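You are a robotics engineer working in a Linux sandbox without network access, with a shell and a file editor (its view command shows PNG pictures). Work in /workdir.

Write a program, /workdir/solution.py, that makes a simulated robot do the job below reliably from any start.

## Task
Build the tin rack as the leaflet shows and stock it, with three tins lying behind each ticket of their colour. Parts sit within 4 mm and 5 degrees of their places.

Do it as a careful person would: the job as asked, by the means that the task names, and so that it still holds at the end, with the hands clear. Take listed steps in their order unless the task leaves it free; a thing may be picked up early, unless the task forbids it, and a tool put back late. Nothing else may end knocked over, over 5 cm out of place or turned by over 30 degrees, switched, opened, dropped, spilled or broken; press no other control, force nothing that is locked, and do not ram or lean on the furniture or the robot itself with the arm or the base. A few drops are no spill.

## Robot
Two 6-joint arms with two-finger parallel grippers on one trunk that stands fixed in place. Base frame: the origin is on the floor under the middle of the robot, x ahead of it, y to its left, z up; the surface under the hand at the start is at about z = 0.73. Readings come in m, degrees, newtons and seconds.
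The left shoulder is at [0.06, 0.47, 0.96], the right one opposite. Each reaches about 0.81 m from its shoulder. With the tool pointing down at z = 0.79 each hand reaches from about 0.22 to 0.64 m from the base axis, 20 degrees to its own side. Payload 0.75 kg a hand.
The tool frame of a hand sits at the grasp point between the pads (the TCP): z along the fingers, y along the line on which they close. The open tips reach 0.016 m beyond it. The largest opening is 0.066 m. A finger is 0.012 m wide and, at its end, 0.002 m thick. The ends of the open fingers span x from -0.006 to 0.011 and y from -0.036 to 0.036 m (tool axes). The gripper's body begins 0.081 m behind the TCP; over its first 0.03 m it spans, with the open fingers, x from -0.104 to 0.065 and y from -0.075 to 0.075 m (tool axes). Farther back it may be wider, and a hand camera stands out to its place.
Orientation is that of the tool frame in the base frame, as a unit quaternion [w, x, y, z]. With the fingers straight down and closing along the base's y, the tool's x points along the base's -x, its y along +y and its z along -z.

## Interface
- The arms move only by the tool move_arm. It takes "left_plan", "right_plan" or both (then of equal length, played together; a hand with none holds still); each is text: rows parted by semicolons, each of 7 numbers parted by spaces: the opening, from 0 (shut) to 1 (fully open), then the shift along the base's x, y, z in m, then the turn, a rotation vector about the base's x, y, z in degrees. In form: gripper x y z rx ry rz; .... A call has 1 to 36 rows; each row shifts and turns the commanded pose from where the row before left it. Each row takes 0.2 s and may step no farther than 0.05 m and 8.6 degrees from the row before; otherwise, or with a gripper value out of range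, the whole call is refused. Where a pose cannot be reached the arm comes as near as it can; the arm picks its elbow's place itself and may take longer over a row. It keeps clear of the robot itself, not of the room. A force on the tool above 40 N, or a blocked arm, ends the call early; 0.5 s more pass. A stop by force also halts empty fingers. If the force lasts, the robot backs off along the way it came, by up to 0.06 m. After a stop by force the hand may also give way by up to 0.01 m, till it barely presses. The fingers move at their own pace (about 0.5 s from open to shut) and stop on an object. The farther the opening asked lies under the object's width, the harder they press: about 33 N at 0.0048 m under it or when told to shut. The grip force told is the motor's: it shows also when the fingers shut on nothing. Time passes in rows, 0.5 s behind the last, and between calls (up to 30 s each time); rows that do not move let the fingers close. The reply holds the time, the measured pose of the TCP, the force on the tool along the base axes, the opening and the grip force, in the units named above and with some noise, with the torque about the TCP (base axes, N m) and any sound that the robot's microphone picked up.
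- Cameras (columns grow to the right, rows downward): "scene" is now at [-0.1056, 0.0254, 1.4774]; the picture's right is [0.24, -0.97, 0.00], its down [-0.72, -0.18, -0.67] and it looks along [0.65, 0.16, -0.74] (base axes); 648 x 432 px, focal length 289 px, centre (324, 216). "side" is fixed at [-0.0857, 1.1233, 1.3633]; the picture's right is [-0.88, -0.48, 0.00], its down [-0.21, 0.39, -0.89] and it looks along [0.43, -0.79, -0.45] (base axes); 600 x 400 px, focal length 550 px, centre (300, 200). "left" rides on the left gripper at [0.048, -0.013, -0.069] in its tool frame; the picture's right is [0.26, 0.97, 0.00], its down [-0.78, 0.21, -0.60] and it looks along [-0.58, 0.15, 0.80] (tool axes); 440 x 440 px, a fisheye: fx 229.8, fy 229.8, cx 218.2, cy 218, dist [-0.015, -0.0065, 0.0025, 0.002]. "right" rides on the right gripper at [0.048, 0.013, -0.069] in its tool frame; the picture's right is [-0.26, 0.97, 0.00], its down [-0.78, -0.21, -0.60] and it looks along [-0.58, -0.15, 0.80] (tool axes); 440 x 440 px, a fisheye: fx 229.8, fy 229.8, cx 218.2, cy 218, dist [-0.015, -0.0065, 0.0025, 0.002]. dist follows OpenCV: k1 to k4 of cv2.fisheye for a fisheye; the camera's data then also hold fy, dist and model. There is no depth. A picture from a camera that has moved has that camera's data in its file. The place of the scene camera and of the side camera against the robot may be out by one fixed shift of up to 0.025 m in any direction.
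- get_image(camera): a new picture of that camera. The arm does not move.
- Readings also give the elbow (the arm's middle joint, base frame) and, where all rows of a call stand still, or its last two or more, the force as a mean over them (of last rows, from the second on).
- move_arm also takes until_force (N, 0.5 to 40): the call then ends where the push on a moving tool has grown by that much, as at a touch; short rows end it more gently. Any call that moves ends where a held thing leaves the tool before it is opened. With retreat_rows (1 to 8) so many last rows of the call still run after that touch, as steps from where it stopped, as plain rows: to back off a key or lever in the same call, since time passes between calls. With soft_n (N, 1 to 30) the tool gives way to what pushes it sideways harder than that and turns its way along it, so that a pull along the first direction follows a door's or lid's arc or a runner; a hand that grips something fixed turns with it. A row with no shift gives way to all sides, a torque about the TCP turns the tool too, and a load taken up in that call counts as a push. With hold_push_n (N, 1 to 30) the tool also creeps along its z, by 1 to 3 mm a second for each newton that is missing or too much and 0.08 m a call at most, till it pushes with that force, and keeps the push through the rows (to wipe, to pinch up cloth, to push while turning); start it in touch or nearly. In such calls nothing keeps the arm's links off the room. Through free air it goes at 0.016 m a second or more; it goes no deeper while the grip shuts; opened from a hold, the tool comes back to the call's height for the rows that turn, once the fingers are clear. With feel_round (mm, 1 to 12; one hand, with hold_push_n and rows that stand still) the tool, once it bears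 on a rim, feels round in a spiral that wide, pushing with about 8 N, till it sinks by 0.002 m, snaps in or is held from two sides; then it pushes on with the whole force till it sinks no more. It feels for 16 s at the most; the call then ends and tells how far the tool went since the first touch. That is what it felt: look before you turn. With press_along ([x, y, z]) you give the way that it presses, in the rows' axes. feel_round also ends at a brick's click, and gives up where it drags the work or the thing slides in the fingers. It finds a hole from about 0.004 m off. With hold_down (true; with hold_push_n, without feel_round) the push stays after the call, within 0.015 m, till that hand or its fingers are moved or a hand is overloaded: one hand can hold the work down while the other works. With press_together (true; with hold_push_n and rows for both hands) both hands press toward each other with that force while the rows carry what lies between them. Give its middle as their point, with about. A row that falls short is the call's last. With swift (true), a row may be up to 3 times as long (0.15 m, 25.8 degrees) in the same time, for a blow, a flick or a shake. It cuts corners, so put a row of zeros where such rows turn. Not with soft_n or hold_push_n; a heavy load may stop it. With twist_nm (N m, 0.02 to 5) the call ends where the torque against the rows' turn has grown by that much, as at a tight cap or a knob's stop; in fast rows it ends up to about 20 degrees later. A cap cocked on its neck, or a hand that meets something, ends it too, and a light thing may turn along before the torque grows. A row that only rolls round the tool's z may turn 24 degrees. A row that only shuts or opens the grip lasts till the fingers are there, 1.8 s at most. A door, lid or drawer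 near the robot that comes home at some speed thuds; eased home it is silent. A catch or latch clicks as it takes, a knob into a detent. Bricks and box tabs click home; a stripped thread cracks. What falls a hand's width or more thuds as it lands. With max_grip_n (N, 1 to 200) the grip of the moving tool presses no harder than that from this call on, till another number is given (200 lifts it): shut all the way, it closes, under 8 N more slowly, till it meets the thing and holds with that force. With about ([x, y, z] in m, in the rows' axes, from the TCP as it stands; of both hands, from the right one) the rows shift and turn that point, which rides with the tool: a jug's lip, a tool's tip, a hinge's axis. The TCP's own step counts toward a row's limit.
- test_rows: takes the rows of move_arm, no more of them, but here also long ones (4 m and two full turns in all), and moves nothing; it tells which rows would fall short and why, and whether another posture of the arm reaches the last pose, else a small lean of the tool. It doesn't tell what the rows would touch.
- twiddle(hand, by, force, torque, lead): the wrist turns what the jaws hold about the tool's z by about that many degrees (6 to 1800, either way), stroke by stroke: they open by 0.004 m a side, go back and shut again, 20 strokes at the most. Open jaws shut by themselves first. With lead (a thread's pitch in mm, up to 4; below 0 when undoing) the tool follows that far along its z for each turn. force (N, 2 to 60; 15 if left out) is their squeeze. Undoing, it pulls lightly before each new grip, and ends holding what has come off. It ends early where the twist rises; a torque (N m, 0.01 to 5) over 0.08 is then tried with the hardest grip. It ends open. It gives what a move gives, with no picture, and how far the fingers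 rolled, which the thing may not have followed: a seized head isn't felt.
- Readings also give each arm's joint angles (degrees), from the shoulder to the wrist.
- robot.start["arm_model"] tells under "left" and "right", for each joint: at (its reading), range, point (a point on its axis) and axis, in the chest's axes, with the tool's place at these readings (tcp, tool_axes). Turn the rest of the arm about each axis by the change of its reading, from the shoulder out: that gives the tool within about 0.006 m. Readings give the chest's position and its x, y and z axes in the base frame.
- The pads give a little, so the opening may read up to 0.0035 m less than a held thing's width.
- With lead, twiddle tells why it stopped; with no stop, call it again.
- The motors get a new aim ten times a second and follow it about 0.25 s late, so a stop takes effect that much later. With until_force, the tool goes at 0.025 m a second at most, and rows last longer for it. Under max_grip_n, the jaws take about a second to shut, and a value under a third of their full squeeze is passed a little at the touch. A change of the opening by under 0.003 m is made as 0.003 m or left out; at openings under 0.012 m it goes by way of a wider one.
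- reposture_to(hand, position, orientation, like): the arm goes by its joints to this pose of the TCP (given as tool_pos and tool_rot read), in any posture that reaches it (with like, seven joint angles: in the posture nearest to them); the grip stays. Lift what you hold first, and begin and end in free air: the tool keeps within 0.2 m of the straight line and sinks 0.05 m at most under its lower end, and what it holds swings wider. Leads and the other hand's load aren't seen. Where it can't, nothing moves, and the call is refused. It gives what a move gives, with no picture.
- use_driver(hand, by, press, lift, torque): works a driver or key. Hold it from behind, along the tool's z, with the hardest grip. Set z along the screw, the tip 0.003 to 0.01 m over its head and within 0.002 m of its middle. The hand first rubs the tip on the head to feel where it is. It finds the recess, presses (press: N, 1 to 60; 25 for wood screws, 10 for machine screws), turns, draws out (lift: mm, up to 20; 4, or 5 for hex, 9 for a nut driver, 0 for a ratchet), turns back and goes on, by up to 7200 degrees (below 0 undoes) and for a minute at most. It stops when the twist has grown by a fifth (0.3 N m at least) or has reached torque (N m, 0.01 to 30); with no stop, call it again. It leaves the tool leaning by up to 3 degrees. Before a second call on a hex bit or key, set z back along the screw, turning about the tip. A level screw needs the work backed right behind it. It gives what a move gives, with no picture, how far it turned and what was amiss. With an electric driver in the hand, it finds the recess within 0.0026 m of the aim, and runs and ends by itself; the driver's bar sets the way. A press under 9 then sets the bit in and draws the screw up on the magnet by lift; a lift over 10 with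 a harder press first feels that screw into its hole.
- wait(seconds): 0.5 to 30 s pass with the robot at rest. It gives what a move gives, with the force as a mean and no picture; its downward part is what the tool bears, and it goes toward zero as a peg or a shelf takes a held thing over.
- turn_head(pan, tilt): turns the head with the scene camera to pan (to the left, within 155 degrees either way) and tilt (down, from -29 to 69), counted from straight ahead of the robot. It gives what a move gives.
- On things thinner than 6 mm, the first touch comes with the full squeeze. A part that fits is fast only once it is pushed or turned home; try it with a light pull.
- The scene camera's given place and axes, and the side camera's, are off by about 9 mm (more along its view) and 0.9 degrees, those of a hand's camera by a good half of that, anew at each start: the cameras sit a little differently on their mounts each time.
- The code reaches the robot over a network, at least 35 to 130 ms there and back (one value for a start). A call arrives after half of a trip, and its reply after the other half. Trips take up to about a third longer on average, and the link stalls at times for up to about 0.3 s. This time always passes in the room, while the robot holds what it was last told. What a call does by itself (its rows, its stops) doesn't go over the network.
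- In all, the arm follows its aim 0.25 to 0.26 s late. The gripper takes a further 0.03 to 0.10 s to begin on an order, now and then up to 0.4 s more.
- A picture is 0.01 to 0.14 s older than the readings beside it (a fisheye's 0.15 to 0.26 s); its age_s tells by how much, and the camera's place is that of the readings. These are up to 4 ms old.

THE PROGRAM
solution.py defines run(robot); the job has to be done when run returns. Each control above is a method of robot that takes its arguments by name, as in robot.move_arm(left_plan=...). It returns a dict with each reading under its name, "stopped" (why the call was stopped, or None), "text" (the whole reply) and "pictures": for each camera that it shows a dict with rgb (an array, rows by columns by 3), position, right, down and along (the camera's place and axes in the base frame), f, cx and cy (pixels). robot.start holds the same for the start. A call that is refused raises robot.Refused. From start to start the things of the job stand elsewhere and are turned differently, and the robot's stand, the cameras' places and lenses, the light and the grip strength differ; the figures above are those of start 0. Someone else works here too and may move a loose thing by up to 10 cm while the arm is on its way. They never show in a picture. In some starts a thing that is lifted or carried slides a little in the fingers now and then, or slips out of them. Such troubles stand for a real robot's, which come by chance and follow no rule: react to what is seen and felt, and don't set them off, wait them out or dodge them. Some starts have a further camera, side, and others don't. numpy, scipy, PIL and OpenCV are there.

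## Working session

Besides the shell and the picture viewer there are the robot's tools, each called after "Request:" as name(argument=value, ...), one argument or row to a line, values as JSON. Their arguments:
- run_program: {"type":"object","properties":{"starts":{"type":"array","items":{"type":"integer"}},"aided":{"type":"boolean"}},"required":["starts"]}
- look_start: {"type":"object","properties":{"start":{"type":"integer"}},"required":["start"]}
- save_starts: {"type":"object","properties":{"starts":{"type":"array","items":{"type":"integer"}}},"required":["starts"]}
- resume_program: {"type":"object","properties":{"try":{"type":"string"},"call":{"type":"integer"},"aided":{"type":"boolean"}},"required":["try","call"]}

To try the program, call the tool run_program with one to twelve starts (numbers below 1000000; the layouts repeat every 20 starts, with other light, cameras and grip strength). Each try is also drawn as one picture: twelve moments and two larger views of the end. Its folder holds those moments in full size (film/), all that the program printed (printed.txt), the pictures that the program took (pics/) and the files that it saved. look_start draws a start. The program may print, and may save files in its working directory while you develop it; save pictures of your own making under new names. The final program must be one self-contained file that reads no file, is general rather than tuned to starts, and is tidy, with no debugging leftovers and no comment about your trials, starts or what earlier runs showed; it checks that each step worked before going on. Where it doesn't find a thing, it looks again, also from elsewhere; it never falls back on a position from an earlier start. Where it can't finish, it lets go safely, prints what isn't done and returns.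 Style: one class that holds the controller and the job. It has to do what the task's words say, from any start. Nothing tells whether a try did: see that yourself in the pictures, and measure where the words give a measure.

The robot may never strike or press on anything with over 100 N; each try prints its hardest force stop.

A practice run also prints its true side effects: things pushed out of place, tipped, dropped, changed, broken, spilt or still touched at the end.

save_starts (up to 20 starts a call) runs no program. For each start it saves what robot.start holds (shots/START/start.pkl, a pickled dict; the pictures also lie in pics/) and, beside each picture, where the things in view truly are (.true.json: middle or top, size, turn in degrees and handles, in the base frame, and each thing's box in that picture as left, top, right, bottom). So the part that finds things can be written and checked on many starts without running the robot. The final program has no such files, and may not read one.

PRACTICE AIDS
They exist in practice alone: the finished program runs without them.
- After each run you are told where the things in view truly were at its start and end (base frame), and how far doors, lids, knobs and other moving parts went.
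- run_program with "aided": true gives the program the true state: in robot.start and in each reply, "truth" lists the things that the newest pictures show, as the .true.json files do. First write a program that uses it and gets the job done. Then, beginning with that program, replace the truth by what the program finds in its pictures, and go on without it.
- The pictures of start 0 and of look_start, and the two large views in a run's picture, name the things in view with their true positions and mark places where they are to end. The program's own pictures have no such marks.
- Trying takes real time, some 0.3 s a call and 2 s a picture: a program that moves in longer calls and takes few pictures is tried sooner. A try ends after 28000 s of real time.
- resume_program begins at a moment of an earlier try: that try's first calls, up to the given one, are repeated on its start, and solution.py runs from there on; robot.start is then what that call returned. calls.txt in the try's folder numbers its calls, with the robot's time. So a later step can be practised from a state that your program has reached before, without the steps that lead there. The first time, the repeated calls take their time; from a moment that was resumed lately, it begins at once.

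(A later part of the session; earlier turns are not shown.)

```bash
cd /workdir && ls && wc -l src/*.py && cat build.sh && cat src/10_geometry.py src/20_shapes.py
```

```text
a_fr2.py
a_fr3.py
a_fr4.py
a_fric.py
a_grip.py
a_joint.py
a_lag.py
a_show.py
a_stat.py
a_top.py
a_tray.py
build.sh
dev.py
dev.txt
eng.py
fake.py
fit_base.pkl
fit_cams.pkl
fit_left.pkl
fit_right.pkl
kin.py
lg.sh
lib.py
lib0.py
m_base.py
m_kin.py
m_kin2.py
m_left.py
m_right.py
ortho.py
pics
runs
shapes0.py
shots
show.py
solution.py
src
start0
t_fake.py
t_lay.py
t_mount.py
t_plan.py
t_scene.py
tools.py
truth.py
v
vis0.py
  160 src/10_geometry.py
  260 src/20_shapes.py
  206 src/30_vision.py
  197 src/40_estimate.py
  242 src/50_look.py
  222 src/60_motion.py
   86 src/70_plan.py
  223 src/80_job.py
   79 src/x_dev.py
   51 src/x_drift.py
   13 src/x_full.py
   87 src/x_show.py
   10 src/x_survey.py
 1836 total
#!/bin/bash
# build.sh [extra dev files]: lib.py = all but run(); solution.py = lib + extras (or the final file with none)
cd /workdir; cat src/[1-8]*.py src/x_dev.py > lib.py
if [ $# = 0 ]; then cat src/[1-9]*.py > solution.py; else cat lib.py "$@" > solution.py; fi
python -c "import ast;ast.parse(open('solution.py').read())"
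"""Builds the tin rack and stocks it, with two arms and their cameras."""
from itertools import product
from types import SimpleNamespace

import cv2
import numpy as np
from scipy.optimize import linear_sum_assignment
from scipy.spatial import ConvexHull
from scipy.spatial.distance import cdist
from scipy.spatial.transform import Rotation

MM = 1e-3
DEG = np.pi / 180
HANDS = ("left", "right")
OTHER = {"left": "right", "right": "left"}


# ---------------------------------------------------------------- rigid motions

def shift(x=0.0, y=0.0, z=0.0):
    """A translation; the arguments may be arrays."""
    x, y, z = np.broadcast_arrays(x, y, z)
    T = np.broadcast_to(np.eye(4), x.shape + (4, 4)).copy()
    T[..., 0, 3], T[..., 1, 3], T[..., 2, 3] = x, y, z
    return T


def turn(axis, angle):
    """A rotation about the axis 0, 1 or 2; the angle may be an array."""
    angle = np.asarray(angle, float)
    i, j = (axis + 1) % 3, (axis + 2) % 3
    T = np.broadcast_to(np.eye(4), angle.shape + (4, 4)).copy()
    T[..., i, i] = T[..., j, j] = np.cos(angle)
    T[..., j, i] = np.sin(angle)
    T[..., i, j] = -np.sin(angle)
    return T


def inv(T):
    out = T.copy()
    out[..., :3, :3] = np.swapaxes(T[..., :3, :3], -1, -2)
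    out[..., :3, 3] = -(out[..., :3, :3] @ T[..., :3, 3:])[..., 0]
    return out


def apply(T, points):
    return np.asarray(points) @ np.swapaxes(T[..., :3, :3], -1, -2) + (
        T[:3, 3] if T.ndim == 2 else T[..., None, :3, 3])


def to_pose(step):
    """The pose made of a shift and a rotation vector."""
    T = shift(*step[:3])
    T[:3, :3] = Rotation.from_rotvec(step[3:]).as_matrix()
    return T


def to_step(T):
    return np.r_[T[:3, 3], Rotation.from_matrix(T[:3, :3]).as_rotvec()]


def difference(A, B):
    """Shift and rotation vector, in the outer axes, that take pose A to pose B."""
    return np.r_[B[:3, 3] - A[:3, 3], Rotation.from_matrix(B[:3, :3] @ A[:3, :3].T).as_rotvec()]


def moved(A, step):
    """The pose A after a shift and a turn about its own origin, both in the outer axes."""
    T = to_pose(step) @ A
    T[:3, 3] = A[:3, 3] + step[:3]
    return T


def blend(A, B, share):
    return moved(A, difference(A, B) * share)


def adjoint(T):
    """Takes a small shift and turn from the frame T to the outer frame."""
    A = np.kron(np.eye(2), T[:3, :3])
    A[:3, 3:] = np.cross(T[:3, 3], T[:3, :3].T).T
    return A


def unit(v):
    v = np.asarray(v, float)
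    return v / (np.linalg.norm(v, axis=-1, keepdims=True) + 1e-12)


# ---------------------------------------------------------------- the arms

UPPER_ARM = (0.06, 0.3)
FOREARM = 0.3
WRIST_TO_TCP = 0.1997
JOINT_AXES = (2, 1, 1, 2, 1, 2)
JOINT_LOW = np.array([-170, -100, 24, -165, 10, -170]) * DEG
JOINT_HIGH = np.array([170, 69, 172, 165, 122, 170]) * DEG
REAL_JOINTS = [0, 1, 3, 4, 5, 6]
FULL_GAP = 0.066
PAD = np.array([3, 0, 10]) * MM

# How far each joint trails its command, as a first guess and how sure that is: by an offset,
# by the lever of the hand's weight, by a load's torque, by friction, and by friction under weight.
LAG = np.array([[0, 0, 0.3, 0.30, 0], [0, 2.5, 0.32, 0.12, 1.38], [0, 2.0, 0.25, 0.14, 0.8],
                [0, 5.2, 0.6, 0.16, 0], [0, 2.0, 0.6, 0.12, 0], [0, 0, 0.6, 0.30, 0]]) * DEG
LAG_DOUBT = np.array([0.12, 0.4, 0.1, 0.08, 0.2]) * DEG
STICK_SLIP = 0.25 * DEG


def links(shoulder, q):
    """The frames after each of the six joints; the last one is the tool's."""
    q = np.asarray(q)
    steps = (shift(*shoulder), np.eye(4), shift(UPPER_ARM[0], 0, UPPER_ARM[1]),
             shift(z=FOREARM), np.eye(4), shift(z=WRIST_TO_TCP))
    frames, T = [], np.eye(4)
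    for j, axis in enumerate(JOINT_AXES):
        T = T @ steps[j] @ turn(axis, q[..., j])
        frames.append(T)
    return frames


def forward(shoulder, q):
    return links(shoulder, q)[-1]


def jacobian(shoulder, q):
    """Shift and turn of the tool, in the base axes, for a turn of each joint."""
    frames = links(shoulder, q)
    axes = np.array([T[:3, axis] for T, axis in zip(frames, JOINT_AXES)])
    levers = frames[-1][:3, 3] - np.array([T[:3, 3] for T in frames])
    return np.vstack([np.cross(axes, levers).T, axes.T])


def inverse(shoulder, T):
    """Joint angles with the elbow up and the wrist bent down, and the wrist's distance."""
    d = T[..., :3, 3] - WRIST_TO_TCP * T[..., :3, 2] - shoulder
    reach = np.linalg.norm(d, axis=-1)
    a, b, offset = np.hypot(*UPPER_ARM), FOREARM, np.arctan2(*UPPER_ARM)
    bend = np.arccos(np.clip((reach ** 2 - a * a - b * b) / (2 * a * b), -1, 1))
    q1 = np.arctan2(d[..., 1], d[..., 0])
    q2 = (np.arctan2(np.hypot(d[..., 0], d[..., 1]), d[..., 2]) - offset
          - np.arctan2(b * np.sin(bend), a + b * np.cos(bend)))
    q3 = offset + bend
    W = inv(turn(2, q1) @ turn(1, q2 + q3)) @ T
    q4 = np.arctan2(W[..., 1, 2], W[..., 0, 2])
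    q5 = np.arccos(np.clip(W[..., 2, 2], -1, 1))
    q6 = np.arctan2(W[..., 2, 1], -W[..., 2, 0])
    return np.stack([q1, q2, q3, q4, q5, q6], -1), reach


def rise(shoulder, q, point):
    """How far a point of the tool's frame rises with a turn of each joint."""
    J = jacobian(shoulder, q)
    return J[2] + np.cross(J[3:].T, forward(shoulder, q)[:3, :3] @ point)[:, 2]


def hand_pose(position, yaw=0.0, pitch=0.0, roll=0.0):
    """A tool pose with the fingers down, then leant back, leant sideways and turned (degrees)."""
    return (shift(*position) @ turn(2, yaw * DEG) @ turn(0, roll * DEG)
            @ turn(1, (180 - pitch) * DEG))


# ---------------------------------------------------------------- shapes
# Sizes are in mm. A part's x runs along it, its z up, and the fingers close along its y.

PLANES = 14
TABLE = 0.73
TRAY_FLOOR = 4
BASE_TOP = 16
POCKET_DEPTH = 12
TAB_DEPTH = 10
TICKET_DEPTH = 14
LANES = {"red": 81, "green": 0, "blue": -81}
SLOTS = (121.5, 40.5, -40.5, -121.5)
TIN_RADIUS = 26.6


def edge(a, b, face1, face2, dark=0, smooth=0, group=-1):
    """An edge from a to b; the faces are vectors across its two sides.

    dark is 1 where face 1 is the darker one and -1 where face 2 is. A smooth edge
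    shows only as an outline. Edges of one group share their error in a picture.
    """
    return np.r_[np.r_[a, b, face1, face2] * MM, dark, smooth, group]


def extruded(outline, half):
    return [(x, y, z) for x, z in outline for y in (-half, half)]


def cuboid(xs, ys, zs):
    return [(x, y, z) for x in xs for y in ys for z in zs]


def prism_edges(outline, half):
    """The edges of an outline in x and z that is drawn out along y."""
    outline = np.array(outline, float)
    after = np.roll(outline, -1, 0)
    sense = np.sign(np.sum(outline[:, 0] * after[:, 1] - outline[:, 1] * after[:, 0]))
    edges = []
    for z, a, b in zip(np.roll(outline, 1, 0), outline, after):
        dx, dz = unit(b - a) * 8 * sense
        for y in (-half, half):
            edges.append(edge((a[0], y, a[1]), (b[0], y, b[1]), (-dz, 0, dx), (0, -2 * y, 0)))
        edges.append(edge((a[0], -half, a[1]), (a[0], half, a[1]),
                          np.insert(b - a, 1, 0), np.insert(z - a, 1, 0)))
    return edges


def marking(corners, dark=0):
    """The edges of a rectangle that is painted on a face or sunk into it."""
    c = np.array(corners, float)
    edges = []
    for i in range(4):
        across = c[i - 1] - c[i]
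        edges.append(edge(c[i], c[(i + 1) % 4], unit(across) * min(8, np.linalg.norm(across)),
                          -8 * unit(across), dark))
    return edges


def rectangle(x0, x1, y0, y1, z):
    return [(x0, y0, z), (x1, y0, z), (x1, y1, z), (x0, y1, z)]


def patch(xs, ys, zs, colour, count=8):
    """Points on a grid that have one colour."""
    axes = [np.unique(np.linspace(v[0], v[-1], count)) for v in (xs, ys, zs)]
    return [(p, colour) for p in cuboid(*axes)]


def make_shape(edges, solids, colours=(), spacing=12, **facts):
    """Edges to see, convex solids that hide and collide, and points on their skin."""
    planes, skin = [], []
    for corners in solids:
        hull = ConvexHull(np.array(corners, float))
        faces = np.unique(hull.equations.round(6), axis=0) * [1, 1, 1, MM]
        planes.append(np.resize(faces, (PLANES, 4)))
        for a, b, c in hull.points[hull.simplices]:
            n = int(max(np.linalg.norm(v) for v in (a - b, b - c, c - a)) / spacing) + 1
            i, j = np.triu_indices(n + 1)
            skin.append(a + np.outer(i / n, b - a) + np.outer(1 - j / n, c - a))
    skin = np.vstack([np.vstack(solids)] + skin)
    first = np.unique(np.round(skin / spacing), axis=0, return_index=True)[1]
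    skin = skin[np.union1d(first, np.arange(sum(map(len, solids))))]
    edges = np.array(edges).reshape(-1, 15)
    edges[:, 14] = np.where(edges[:, 14] < 0, np.arange(len(edges)), edges[:, 14])
    return SimpleNamespace(
        edges=edges, planes=np.array(planes), skin=skin * MM,
        bounds=np.array([(np.min(s, 0), np.max(s, 0)) for s in solids], float) * MM,
        spots=np.array([p for p, _ in colours], float).reshape(-1, 3) * MM,
        colours=[c for _, c in colours], **facts)


def make_part(edges, solids, colours, pads, spacing=12, **facts):
    """A shape that is carried; pads lists where the fingers may hold it, as (x, z, cost).

    The hand may lean along it by the pitches, and sideways by the rolls, each with its cost.
    It comes free of its tray after a lift, and can catch on the rack at the ledges' heights.
    """
    usual = dict(pitches=range(-90, 91, 15), rolls={roll: abs(roll) / 2.5 for roll in range(-20, 21, 5)},
                 turnover=np.eye(4), opening=22, lift=45)
    return make_shape(edges, solids, colours, spacing, pads=pads, **{**usual, **facts})


def ramp_top(x):
    return 16.8 + (x + 95.5) * 0.1803


def divider_top(x):
    return np.interp(x, (-106.7, -94.7, 76.5), (40.1, 52.1, 85.7))


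def base_shape():
    outline = [(-123.7, 0), (120, 0), (120, BASE_TOP), (-123.7, BASE_TOP)]
    edges = prism_edges(outline, 135)
    edges.append(edge((-112.4, -135, BASE_TOP), (-112.4, 135, BASE_TOP), (8, 0, 0), (-8, 0, 0), 1))
    for y in LANES.values():
        edges += marking(rectangle(-108, 108, y - 25.5, y + 25.5, BASE_TOP))
    for y in SLOTS:
        for x in (-65, 45):
            edges += marking(rectangle(x - 20.5, x + 20.5, y - 3.3, y + 3.3, BASE_TOP), 1)
    colours = (patch((-100, 110), (-125, 125), (BASE_TOP,), "brown")
               + patch((-118,), (-125, 125), (BASE_TOP,), "white", 24)
               + patch((-140,), (-125, 125), (0,), "wood", 12)
               + patch((-100, 110), (-146,), (0,), "wood") + patch((-100, 110), (146,), (0,), "wood"))
    return make_shape(edges, [extruded(outline, 135)], colours, 40)


def tray_shape(x, y, first_clip):
    edges = []
    for z, inset in ((9, 0), (0, 2)):
        corners = np.array(rectangle(inset - x, x - inset, inset - y, y - inset, z), float)
        for i in range(4):
            a, b = corners[i], corners[(i + 1) % 4]
            along, inward = 16 * unit(b - a), 8 * unit(corners[i - 1] - a)
            edges.append(edge(a + along, b - along, inward, (0, 0, 9 - 2 * z), 1, 1))
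    colours = patch((8 - x, x - 8), (8 - y, y - 8), (TRAY_FLOOR,), "teal", 16)
    for side in (-1, 1):
        colours += patch((-x, x), (side * (y + 12),), (0,), "wood", 12)
    colours += patch((-x - 12,), (-y, y), (0,), "wood", 12)
    clips = [cuboid((first_clip, 162), ys, (0, 30)) for ys in ((72, 88), (-68, -52))]
    return make_shape(edges, [cuboid((2 - x, x - 2), (2 - y, y - 2), (0, TRAY_FLOOR))] + clips, colours, 60)


def leaflet_shape():
    half, top = 210, (110, 275)
    sheet = [(0, -half, 0), (0, half, 0), (top[0], half, top[1]), (top[0], -half, top[1])]
    colours = [((top[0] * s, y, top[1] * s), "white")
               for s in (0.04, 0.1, 0.3, 0.5) for y in np.linspace(12 - half, half - 12, 16)]
    colours += patch((-15,), (-half, half), (0,), "wood", 24)
    for side in (-1, 1):
        colours += patch((0, 40), (side * (half + 20),), (0,), "wood", 6)
    return make_shape(marking(sheet, -1), [extruded([(0, 0), top, (top[0] + 60, 0)], half)], colours, 80)


def ramp_shape():
    wedge = [(-95.5, ramp_top(-95.5)), (107.5, ramp_top(107.5)), (107.5, 2.7)]
    lip = [(-107.5, 2.7), (-107.5, 58), (-95.5, 58)]
    edges = prism_edges(lip + wedge, 25) + marking(rectangle(-102.9, -100.1, -20.5, 20.5, 54), 1)
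    solids = [extruded(wedge + [(-95.5, 2.7)], 25), extruded(lip + [(-95.5, 2.7)], 25)]
    colours = [((x, y, ramp_top(x)), "wood") for x in np.linspace(-80, 100, 8) for y in (-17, 17)]
    pads = [(x, ramp_top(x) - depth, cost) for x in np.arange(-26.5, 66, 13) for depth, cost in ((15, 0), (8, 0.3))]
    return make_part(edges, solids, colours, pads, width=50, opening=62, middle=(12.5, 0, 20), weight=2.2,
                     lift=30, ledges=[POCKET_DEPTH], rolls={0: 0, -5: 0.8, 5: 0.8, -10: 3, 10: 3})


def divider_shape():
    front = [(-106.7, 0), (-106.7, 40.1), (-94.7, 52.1), (76.5, 85.7), (92.8, 85.7), (95.75, 80.7)]
    floor = [(95.75, 67.7), (102.45, 67.7)]
    back = [(102.45, 80.7), (105.4, 85.7), (116.3, 85.7), (116.3, 0)]
    tabs = [[(x + 20, 0), (x + 20, 1 - TAB_DEPTH), (x - 20, 1 - TAB_DEPTH), (x - 20, 0)] for x in (45, -65)]
    pieces = [front + [(95.75, 0)], floor + [(90, 0), (108, 0)], back + [(102.45, 0)]] + tabs
    colours = [((x, 0, divider_top(x)), "wood") for x in np.linspace(-90, 85, 10)]
    pads = [(x, divider_top(x) - depth, cost) for x in range(-85, 76, 20) for depth, cost in ((22, 0), (11, 0.25))]
    return make_part(prism_edges(front + floor + back + tabs[0] + tabs[1], 3), [extruded(p, 3) for p in pieces],
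                     colours, pads, width=6, middle=(15, 0, 35), weight=0.6, ledges=[TAB_DEPTH])


def header_shape():
    outline, half = [(133.5, 0), (133.5, 56.5), (-133.5, 56.5), (-133.5, 0)], 3.33
    for x in SLOTS[::-1]:
        outline += [(x - 5.5, 0), (x - half, 6), (x - half, 17.5), (x + half, 17.5), (x + half, 6), (x + 5.5, 0)]
    label = [(-100, -3.2, 35.8), (100, -3.2, 35.8), (100, -3.2, 53), (-100, -3.2, 53)]
    solids = [cuboid((-133.5, 133.5), (-3, 3), (17.5, 56.5))]
    solids += [cuboid(xs, (-3, 3), (0, 30))
               for xs in ((-133.5, -127), (-116, -46), (-35, 35), (46, 116), (127, 133.5))]
    pads = [(x, 56.5 - depth, cost) for x in range(-100, 101, 20) for depth, cost in ((18, 0), (9, 0.25))]
    return make_part(prism_edges(outline, 3) + marking(label, 1), solids, patch((-120, 120), (-3.2,), (26,), "wood", 10),
                     pads, width=6, middle=(0, 0, 29), weight=0.5, ledges=[35.5, 18])


def ticket_shape():
    outline = [(-20, 36), (-20, 5), (-17, 0), (17, 0), (20, 5), (20, 36)]
    colours = sum((patch((-14, 14), (y,), (15, 21), "label", 3) for y in (-1.1, 1.1)), [])
    pads = [(x, z, cost + abs(x) / 60) for x in (-13, 0, 13) for z, cost in ((30, 0), (33, 0.5))]
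    return make_part(prism_edges(outline, 1), [extruded(outline, 1)], colours, pads, 8, width=2, opening=18,
                     middle=(0, 0, 18), weight=0.03, lift=35, ledges=[TICKET_DEPTH], pitches=range(-90, 91, 10))


def tin_shape():
    angles = np.arange(24) * 15 * DEG
    ring = np.c_[0 * angles, np.cos(angles), np.sin(angles)] * TIN_RADIUS
    x = np.array([1.0, 0, 0])
    edges = []
    for z, a, b in zip(np.roll(ring, 1, 0), ring, np.roll(ring, -1, 0)):
        edges.append(edge(a - 30 * x, a + 30 * x, b - a, z - a, smooth=1, group=len(edges)))
        for k, end in enumerate((-x, x)):
            edges.append(edge(a + 34.8 * end, b + 34.8 * end, -8 * end, -0.3 * a, group=1 + 3 * k))
            edges.append(edge(a + 24 * end, b + 24 * end, -8 * end, 3 * end, 1, group=2 + 3 * k))
            edges.append(edge(a + 27 * end, b + 27 * end, 3.5 * end, -3 * end, 1, group=3 + 3 * k))
    colours = [(a + s * x, "label") for a in ring[::2] for s in (-21, -12, 0, 12, 21)]
    return make_part(edges, [np.vstack([ring[::2] - 34.8 * x, ring[::2] + 34.8 * x])], colours,
                     [(0, -2, 0), (-15, -2, 0.1), (15, -2, 0.1)], width=53, opening=66, middle=(0, 0, 0), weight=1.7,
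                     pitches=range(-45, 46, 15), rolls={roll: (roll / 50) ** 2 for roll in range(-40, 41, 10)},
                     turnover=turn(0, np.pi), lift=30, ledges=[48])


def finger_shape(side):
    corners = [(x, side * y, z) for z, xs, thick in ((16, (-3, 9), 2.5), (-45, (-24, 30), 30), (-81, (-19, 24), 30))
               for x in xs for y in (0, thick)]
    return make_shape([], [corners], spacing=7)


def palm_shape():
    return make_shape([], [cuboid((-20, 25), (-75, 75), (-97, -76)), cuboid((-104, -55), (-25, 25), (-130, -90)),
                           cuboid((-55, 28), (-30, 30), (-135, -97)), cuboid((-28, 28), (-30, 30), (-225, -135))],
                      spacing=16)


SHAPES = {
    "base": base_shape(), "leaflet": leaflet_shape(),
    "parts tray": tray_shape(175, 140.5, 72), "tins tray": tray_shape(170, 138, 99),
    "ramp": ramp_shape(), "divider": divider_shape(), "header": header_shape(),
    "ticket": ticket_shape(), "tin": tin_shape(),
}
FINGERS = {side: finger_shape(side) for side in (-1, 1)}
PALM = palm_shape()
LENS = make_shape([], [cuboid((-12, 12), (-12, 12), (-14, 9)), cuboid((-30, 5), (-10, 10), (-40, -14))], spacing=10)
LENS_PLACE = np.array([48, 0, -69]) * MM
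HAND_BALLS = ((3, 3, 10, 8), (3, 5, -5, 13), (3, 8, -25, 20), (3, 10, -50, 28), (2, 0, -87, 26), (2, 50, -87, 26),
              (48, 13, -72, 17), (32, 0, -97, 22), (-80, 0, -110, 32), (-35, 0, -116, 28), (0, 0, -150, 38),
              (0, 0, -200, 38))
FOREARM_LINK = make_shape([], [cuboid((-27, 27), (-32, 32), (-25, 300))], spacing=40)
UPPER_LINK = make_shape([], [cuboid((-25, 45), (-45, 45), (-30, 325))], spacing=60)
ROOM = make_shape([], [cuboid((-300, 190), (-900, 900), (0, 840)), cuboid((0, 1500), (-1500, 1500), (0, 730))],
                  spacing=5000)


def at(x, y, z, yaw=0):
    return shift(x * MM, y * MM, z * MM) @ turn(2, yaw * DEG)


# What each tray holds, and where.
KIT = {
    "parts tray": [("ramp", at(78 * i - 138, 22.5, TRAY_FLOOR, -90)) for i in range(3)]
    + [("ticket", at(78 * i - 138, -117.5, TRAY_FLOOR)) for i in range(3)]
    + [("divider", at(36 * i + 79.3, 5.8, TRAY_FLOOR + TAB_DEPTH, -90)) for i in range(3)],
    "tins tray": [("tin", at(84 * i - 130, 90 * j, TRAY_FLOOR + 27, -90)) for i in range(3) for j in (1, 0, -1)]
    + [("header", at(106.7, 0, TRAY_FLOOR, -90)), ("divider", at(154.7, 5.1, TRAY_FLOOR + TAB_DEPTH, -90))],
}
```

```bash
cd /workdir && cat src/30_vision.py src/40_estimate.py
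```

```text
# ---------------------------------------------------------------- pictures

DIRECTIONS = 12


def make_view(picture, camera):
    image = cv2.GaussianBlur(picture["rgb"].astype(np.float32), (0, 0), 0.6)
    centre, dist = np.array([picture["cx"], picture["cy"]]), picture.get("dist")
    rows, columns = np.mgrid[:image.shape[0], :image.shape[1]]
    usable = np.zeros(image.shape[:2], bool)
    usable[4:-4, 4:-4] = True
    if dist is not None:
        usable &= np.hypot(columns - centre[0], rows - centre[1]) < picture["f"]
    return SimpleNamespace(camera=camera, image=image, usable=usable, focal=picture["f"],
                           centre=centre, dist=dist, maps={})


def camera_pose(picture):
    T = shift(*picture["position"])
    T[:3, :3] = Rotation.from_matrix(np.c_[picture["right"], picture["down"], picture["along"]]).as_matrix()
    return T


def project(view, points):
    """The pixels of points in the camera's frame."""
    if view.dist is None:
        return points[..., :2] / np.maximum(points[..., 2:], 1e-3) * view.focal + view.centre
    radius = np.hypot(points[..., 0], points[..., 1]) + 1e-12
    angle = np.arctan2(radius, points[..., 2])
    scale = view.focal * angle * np.polyval([*view.dist[::-1], 1], angle ** 2) / radius
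    return points[..., :2] * scale[..., None] + view.centre


def pixel_index(view, pixels):
    height, width = view.usable.shape
    index = np.rint(pixels).astype(int)
    return np.clip(index[..., 1], 0, height - 1), np.clip(index[..., 0], 0, width - 1)


def hidden(eye, points, planes, growth):
    """Which points lie behind one of the convex solids, each grown by its amount."""
    if not len(points):
        return np.zeros(0, bool)
    at_eye = planes[..., :3] @ eye + planes[..., 3] - growth[:, None]
    at_point = (points @ planes[..., :3].reshape(-1, 3).T).reshape(len(points), *at_eye.shape)
    at_point += planes[..., 3] - growth[:, None]
    i, j = np.nonzero(~((at_point > 0) & (at_eye > 0)).any(2))
    a, b = at_eye[j], at_point[i, j]
    crossing = a / np.where(a == b, 1e-12, a - b)
    through = np.where(a > 0, crossing, 0).max(1) < np.where(b > 0, crossing, 1).min(1)
    return np.bincount(i[through], minlength=len(points)) > 0


def edge_samples(view, shape, T, step):
    """Points along the edges that would show of a shape at pose T in the camera's frame."""
    E = shape.edges
    a, middle, b = (project(view, apply(T, E[:, :3] + s * (E[:, 3:6] - E[:, :3]))) for s in (0, 0.5, 1))
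    length = np.linalg.norm(a - middle, axis=1) + np.linalg.norm(b - middle, axis=1)
    count = np.minimum(length / step + np.arange(len(E)) * 0.618 % 1, 200 / step).astype(int)
    which = np.repeat(np.arange(len(E)), count)
    share = (np.arange(len(which)) - np.repeat(np.cumsum(count) - count, count) + 1) / (count[which] + 1)
    E = E[which]
    along = E[:, 3:6] - E[:, :3]
    points = E[:, :3] + along * share[:, None]
    pixels = project(view, apply(T, points))
    tangent = unit(project(view, apply(T, points + 0.01 * along)) - pixels)
    normals = np.c_[-tangent[:, 1], tangent[:, 0]]
    w1, w2 = (np.sum((project(view, apply(T, points + E[:, k:k + 3])) - pixels) * normals, 1) for k in (6, 9))
    keep = np.where(w1 * w2 > 0, np.maximum(abs(w1), abs(w2)) > 1.5,
                    (np.minimum(abs(w1), abs(w2)) > 2.2) & (E[:, 13] == 0))
    keep &= view.usable[pixel_index(view, pixels)]
    return points[keep], normals[keep], (-E[:, 12] * np.sign(w1))[keep], E[keep, 14].astype(int)


def find_edges(view, pixels, normals, polarity, reach, spread):
    """How far along its normal each sample's edge lies in the picture, and how clear it is."""
    offsets = np.arange(-reach - 1, reach + 1.01, 0.5)
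    tangents = np.c_[normals[:, 1], -normals[:, 0]]
    strips = []
    for side in (-1.3, 0, 1.3):
        grid = ((pixels + side * tangents)[:, None] + normals[:, None] * offsets[:, None]).astype(np.float32)
        strips.append(cv2.remap(view.image, grid[..., 0], grid[..., 1], cv2.INTER_CUBIC,
                                borderMode=cv2.BORDER_REPLICATE))
    profile = sum(strips) / 3
    level = profile.mean((1, 2))[:, None] + 30
    slope = profile[:, 2:] - profile[:, :-2]
    size = np.linalg.norm(slope, axis=2) / level
    sideways = np.linalg.norm(strips[2] - strips[0], axis=2)[:, 1:-1] / 2.6 / level
    allowed = (slope.sum(2) * polarity[:, None] >= 0) & (sideways < 0.45 * size) & (size > 0.03)
    inner = size[:, 1:-1]
    peak = (inner >= size[:, :-2]) & (inner > size[:, 2:]) & allowed[:, 1:-1]
    clear = peak * inner / (inner + 0.08)
    best = (clear * np.exp(-0.5 * (offsets[2:-2] / spread) ** 2)).argmax(1)
    rows = np.arange(len(best))
    before, top, after = (size[rows, best + k] for k in range(3))
    fraction = np.clip(0.5 * (before - after) / np.minimum(before - 2 * top + after, -1e-9), -0.5, 0.5)
    return offsets[best + 2] + 0.5 * fraction, clear[rows, best]


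def edge_maps(view, blur):
    """For each direction, how near an edge of that direction is to each pixel."""
    if not view.maps:
        light = np.log(cv2.GaussianBlur(view.image, (0, 0), 0.7) + 25)
        gx, gy = (cv2.Sobel(light, cv2.CV_32F, *order, scale=1 / 8) for order in ((1, 0), (0, 1)))
        xx, yy, xy = (gx * gx).sum(2), (gy * gy).sum(2), (gx * gy).sum(2)
        strength = (xx + yy) / (xx + yy + 0.05 ** 2) * view.usable
        doubled = np.arctan2(2 * xy, xx - yy)
        view.maps[0] = [(strength * np.exp(4 * (np.cos(doubled - 2 * np.pi * k / DIRECTIONS) - 1))).astype(np.float32)
                        for k in range(DIRECTIONS)]
    if blur not in view.maps:
        kernel = np.ones((2 * int(0.7 * blur) + 1,) * 2, np.uint8)
        soft = [cv2.GaussianBlur(cv2.dilate(m, kernel), (0, 0), 0.6 * blur) for m in view.maps[0]]
        view.maps[blur] = np.array(soft)
    return view.maps[blur]


def direction_index(normals):
    return np.rint(np.arctan2(normals[:, 1], normals[:, 0]) / np.pi * DIRECTIONS).astype(int) % DIRECTIONS


def colour_maps(image, wood):
    """How well each pixel fits each colour, given the colour of the table's wood."""
    balanced = image * (np.array([0.70, 0.54, 0.33]) / wood) ** 0.6 / np.max(wood) ** 0.4 * 0.87
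    hue, saturation, value = cv2.split(cv2.cvtColor(balanced.astype(np.float32), cv2.COLOR_RGB2HSV))

    def tinted(middle, width):
        away = (hue - middle + 180) % 360 - 180
        return np.exp(-(away / width) ** 4) * np.clip(4 * saturation - 0.6, 0, 1) * np.clip(12 * value - 0.8, 0, 1)

    maps = {"red": tinted(358, 17), "green": tinted(105, 38), "teal": tinted(172, 22), "blue": tinted(222, 26)}
    light = np.clip((value - 0.48) / 0.14, 0, 1)
    maps["brown"] = tinted(22, 14) * (1 - light * np.clip((hue - 25) / 6, 0, 1))
    maps["wood"] = tinted(37, 16) * light * (1 - maps["brown"])
    maps["white"] = np.clip((0.36 - saturation) / 0.15, 0, 1) * light
    maps["label"] = np.maximum.reduce([maps[colour] for colour in LANES])
    return maps


# ---------------------------------------------------------------- collisions

NEAR = 0.03


def solids(things):
    """The convex solids of (name, shape, pose) triples, with their bounding boxes."""
    middles = np.vstack([apply(T, shape.bounds.mean(1)) for _, shape, T in things])
    halves = np.vstack([np.ptp(shape.bounds, axis=1) / 2 @ abs(T[:3, :3]).T for _, shape, T in things])
    return SimpleNamespace(
        planes=np.vstack([shape.planes @ inv(T) for _, shape, T in things]),
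        names=np.array([name for name, shape, _ in things for _ in shape.planes]),
        low=middles - halves - NEAR, high=middles + halves + NEAR)


def skin(things):
    return np.vstack([apply(T, shape.skin) for _, shape, T in things])


def clearance(points, obstacles):
    """The least distance from each cloud of points to the solids, up to NEAR; below zero inside them."""
    flat = points.reshape(-1, 3)
    x, y, z = np.ascontiguousarray(flat.T)
    gaps = np.full(len(flat), NEAR)
    near = ((obstacles.low < (x.max(), y.max(), z.max())) & (obstacles.high > (x.min(), y.min(), z.min()))).all(1)
    for planes, low, high in zip(obstacles.planes[near], obstacles.low[near], obstacles.high[near]):
        i = np.flatnonzero((z < high[2]) & (x > low[0]) & (x < high[0]) & (y > low[1]) & (y < high[1]))
        gaps[i] = np.minimum(gaps[i], (planes[:, :3] @ flat[i].T + planes[:, 3:]).max(0))
    return gaps.reshape(points.shape[:-1]).min(-1)


# ---------------------------------------------------------------- grasps

def make_grasps(shape):
    """The ways to hold a part: tool poses in its frame, their costs, and which two fit on it together."""
    poses, costs = [], []
    for x, z, cost in shape.pads:
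        lever = x - shape.middle[0]
        for yaw, pitch in ((yaw, pitch) for yaw in (0, 180) for pitch in shape.pitches):
            poses.append(hand_pose((x * MM, 0, z * MM), yaw, pitch) @ shift(*-PAD))
            costs.append(cost + (lever * shape.weight / 90) ** 2 + (lever / 110) ** 2 + 0.4 * (pitch / 60) ** 2)
    body = skin([("", PALM, np.eye(4)), ("", LENS, shift(*LENS_PLACE))])
    free = clearance(apply(np.array(poses), body), solids([("", shape, np.eye(4))])) > 8 * MM
    poses, costs = np.array(poses)[free], np.array(costs)[free]
    balls = np.array([(x, side * (y + shape.width / 2 * (z > -60)), z, r)
                      for x, y, z, r in HAND_BALLS for side in (-1, 1)]) * MM
    first, second = (apply(T @ poses, balls[:, :3]).reshape(-1, 3) for T in (np.eye(4), shape.turnover))
    reach = np.tile(balls[:, 3], len(poses)) + 2 * MM
    apart = [(cdist(centres, second) > balls[:, 3:] + reach).reshape(len(balls), len(poses), -1).all((0, 2))
             for centres in first.reshape(len(poses), -1, 3)]
    return SimpleNamespace(poses=poses, costs=costs, apart=np.array(apart))


def rolled(grasps, angle):
    """The grasps with the hand leant sideways about the pads, by degrees."""
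    pads = shift(*np.moveaxis(apply(grasps, PAD[None])[..., 0, :], -1, 0))
    return pads @ turn(0, np.asarray(angle) * DEG) @ inv(pads) @ grasps


def raised(T, height):
    return shift(z=height) @ T


def approach(tool):
    """Where the hand waits before it takes hold, and where it goes after letting go."""
    return raised(tool, 0.03) @ shift(z=-0.025)


# ---------------------------------------------------------------- the controller and the job

def spread(shifts, turns):
    """Six standard deviations, from mm and degrees."""
    return np.r_[np.broadcast_to(shifts, 3) * MM, np.broadcast_to(turns, 3) * DEG]


ARM_ERROR = np.array([1.0, 1.5, 1.5, 2.2, 2.2, 2.5]) * DEG
ARM_DRIFT = spread(0.9, 0.25)
SLIDE = spread((1.5, 0.1, 1.5), (0.1, 1.5, 0.1))
GOOD_MATCH = 0.35
HANDOVER = 1.2
BACK_OFF = 0.05
RELEASE = 9
PUSH = 7 * MM


def seats(kind):
    """The places of a kind of part on the base, from left to right."""
    floor = BASE_TOP - POCKET_DEPTH
    return {"ramp": [at(0, y, floor) for y in LANES.values()],
            "divider": [at(0, y, BASE_TOP) for y in SLOTS],
            "header": [at(99.1, 0, BASE_TOP + 50.2, -90)],
            "ticket": [at(-101.5, y, floor + 58 - TICKET_DEPTH, -90) for y in LANES.values()]}[kind]


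def tin_seat(colour, row):
    x = -95.5 + TIN_RADIUS * (1 + 1.968 * row)
    return at(x, LANES[colour], BASE_TOP - POCKET_DEPTH + ramp_top(x) + 1.016 * TIN_RADIUS, -90)


class RackBuilder:
    """Keeps one Kalman filter over the arms' errors and all things' poses, and does the job by it."""

    def __init__(self, robot):
        self.robot = robot
        self.reply = robot.start
        self.random = np.random.default_rng(0)
        self.covariance = np.zeros((0, 0))
        self.frames, self.arms, self.things = {}, {}, {}
        self.seated, self.views = {}, {}
        self.grasps = {kind: make_grasps(shape) for kind, shape in SHAPES.items() if hasattr(shape, "pads")}
        self.head = camera_pose(robot.start["pictures"]["scene"])
        self.add_frame("scene camera", "head", np.eye(4), spread(14, 0.7))
        for hand in HANDS:
            self.add_arm(hand)

    # ------------------------------------------------------------ the estimate

    def add_states(self, deviations):
        size = len(self.covariance)
        self.covariance = np.pad(self.covariance, (0, 6))
        self.covariance[size:, size:] = np.diag(deviations ** 2)
        return slice(size, size + 6)

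    def add_frame(self, name, parent, local, deviations):
        self.frames[name] = SimpleNamespace(parent=parent, local=local, index=self.add_states(deviations))

    def add_thing(self, name, kind, parent, local, deviations):
        self.add_frame(name, parent, local, deviations)
        self.things[name] = SimpleNamespace(kind=kind, shape=SHAPES[kind], votes=dict.fromkeys(LANES, 0.0),
                                            doubtful=False)

    def add_arm(self, hand):
        start = self.robot.start
        model = start["arm_model"][hand]
        shoulder = np.array(model["point"][1]) + start["chest position"]
        angles = inverse(shoulder, self.read_pose(hand))[0]
        signs = np.sign(np.sum(jacobian(shoulder, angles)[3:].T * np.array(model["axis"])[REAL_JOINTS], 1))
        mount = inv(self.read_pose(hand)) @ camera_pose(start["pictures"][hand])
        self.arms[hand] = SimpleNamespace(
            shoulder=shoulder, signs=signs, mount=mount, angles=angles, aim=self.read_pose(hand),
            lag=LAG.copy(), lag_doubt=np.tile(np.diag(LAG_DOUBT ** 2), (6, 1, 1)),
            error=np.zeros(6), index=self.add_states(ARM_ERROR), opening=FULL_GAP, gap=FULL_GAP, held=None)
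        self.add_frame(hand, hand + " arm", np.eye(4), ARM_DRIFT)
        self.add_frame(hand + " camera", hand, mount, spread(3.5, 0.35))

    def pose(self, name):
        if name is None:
            return np.eye(4)
        if name == "head":
            return self.head
        if name.endswith(" arm"):
            hand = name.split()[0]
            return forward(self.arms[hand].shoulder, self.joints(hand))
        return self.pose(self.frames[name].parent) @ self.frames[name].local

    def joints(self, hand):
        return self.arms[hand].angles + self.arms[hand].error

    def sensitivity(self, name):
        """How a frame moves, about the base's origin, with each state of the filter."""
        if name in self.frames:
            J = self.sensitivity(self.frames[name].parent)
            J[:, self.frames[name].index] = adjoint(self.pose(name))
            return J
        J = np.zeros((6, len(self.covariance)))
        if name and name.endswith(" arm"):
            hand = name.split()[0]
            arm = self.arms[hand]
            J[:, arm.index] = adjoint(shift(*self.pose(name)[:3, 3])) @ jacobian(arm.shoulder, self.joints(hand))
        return J

    def uncertainty(self, name, against):
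        """The standard deviations of one frame against another, in its own axes."""
        J = adjoint(inv(self.pose(name))) @ (self.sensitivity(name) - self.sensitivity(against))
        return np.sqrt(np.diag(J @ self.covariance @ J.T))

    def remember(self):
        return ({name: frame.local for name, frame in self.frames.items()},
                {hand: arm.error for hand, arm in self.arms.items()})

    def correct(self, memory, change):
        """Sets the estimate to a remembered one, changed by a vector of the filter's states."""
        steps = change.reshape(-1, 6)
        moves = shift(*steps[:, :3].T)
        moves[:, :3, :3] = Rotation.from_rotvec(steps[:, 3:]).as_matrix()
        for name, frame in self.frames.items():
            frame.local = memory[0][name] @ moves[frame.index.start // 6]
        for hand, arm in self.arms.items():
            arm.error = memory[1][hand] + change[arm.index]

    def loosen(self, name, deviations, pivot=(0, 0, 0)):
        """Admits that a frame may have shifted, and turned about a point of its own."""
        A, index = adjoint(shift(*pivot)), self.frames[name].index
        self.covariance[index, index] += A @ np.diag(deviations ** 2) @ A.T

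    def fade(self, name, share):
        index = self.frames[name].index
        self.covariance[index] *= share
        self.covariance[:, index] *= share

    def hang(self, name, parent, symmetry=np.eye(4)):
        """Makes a thing ride on another frame from now on, where it is and as surely as it is known."""
        frame, T, F = self.frames[name], self.pose(name) @ symmetry, np.eye(len(self.covariance))
        F[frame.index] = adjoint(inv(T)) @ (self.sensitivity(name) - self.sensitivity(parent))
        self.covariance = F @ self.covariance @ F.T
        frame.parent, frame.local = parent, inv(self.pose(parent)) @ T

    def assume(self, name, local, deviations, axes=range(6), pivot=(0, 0, 0)):
        """Puts a thing at a pose on its parent along some of its six axes, whatever was known of them."""
        frame, chosen = self.frames[name], np.isin(range(6), axes)
        about = shift(*pivot)
        step = to_step(inv(local @ about) @ frame.local @ about)
        frame.local = local @ about @ to_pose(step * ~chosen) @ inv(about)
        F = np.eye(len(self.covariance))
        F[frame.index, frame.index] = adjoint(about) @ np.diag(~chosen) @ adjoint(inv(about))
        self.covariance = F @ self.covariance @ F.T
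        self.loosen(name, deviations * chosen, pivot)

    def read_pose(self, hand):
        T = shift(*self.reply[hand + "_tool_pos"])
        T[:3, :3] = Rotation.from_quat(np.roll(self.reply[hand + "_tool_rot"], -1)).as_matrix()
        return T

    def read_angles(self, hand):
        """The coarse joint readings, sharpened by the reading of the tool's pose."""
        arm, precision = self.arms[hand], spread(0.1, 0.07)
        angles = np.array(self.reply[hand + "_joint angles"])[REAL_JOINTS] * DEG * arm.signs
        J = jacobian(arm.shoulder, angles) / precision[:, None]
        miss = difference(forward(arm.shoulder, angles), self.read_pose(hand)) / precision
        return angles + np.linalg.solve(J.T @ J + np.eye(6) / (0.05 * DEG) ** 2, J.T @ miss)

    def take_reply(self, reply):
        """Reads the arms; what is known of a hand's own drift fades as it moves."""
        self.reply = reply
        for hand, arm in self.arms.items():
            before, arm.angles = arm.angles, self.read_angles(hand)
            arm.gap = reply[hand + "_finger_gap"]
            way = np.linalg.norm(arm.angles - before)
            if way > 0.3 * DEG:
                share = 0.97 * np.exp(-way / (90 * DEG))
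                self.frames[hand].local = to_pose(share * to_step(self.frames[hand].local))
                self.fade(hand, share)
                self.loosen(hand, ARM_DRIFT * np.sqrt(1 - share ** 2))

    def hand_pieces(self, hand, tool, gap):
        """The two fingers, the palm and the lens of a hand, as (name, shape, pose)."""
        lens = shift(*self.arms[hand].mount[:3, 3])
        pieces = [("finger", FINGERS[side], tool @ shift(y=side * gap / 2)) for side in (-1, 1)]
        return pieces + [("palm", PALM, tool), (hand + " lens", LENS, tool @ lens)]

    def arm_pieces(self, hand, joints=None, gap=None):
        arm = self.arms[hand]
        frames = links(arm.shoulder, self.joints(hand) if joints is None else joints)
        tool = frames[5] @ self.frames[hand].local
        return self.hand_pieces(hand, tool, arm.gap if gap is None else gap) + [
            ("arm", FOREARM_LINK, frames[2]), ("arm", UPPER_LINK, frames[1])]

    def thing_pieces(self, without=()):
        return [(name, thing.shape, self.pose(name)) for name, thing in self.things.items() if name not in without]

    def colour(self, name):
        votes = self.things[name].votes
        return max(votes, key=votes.get)
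```

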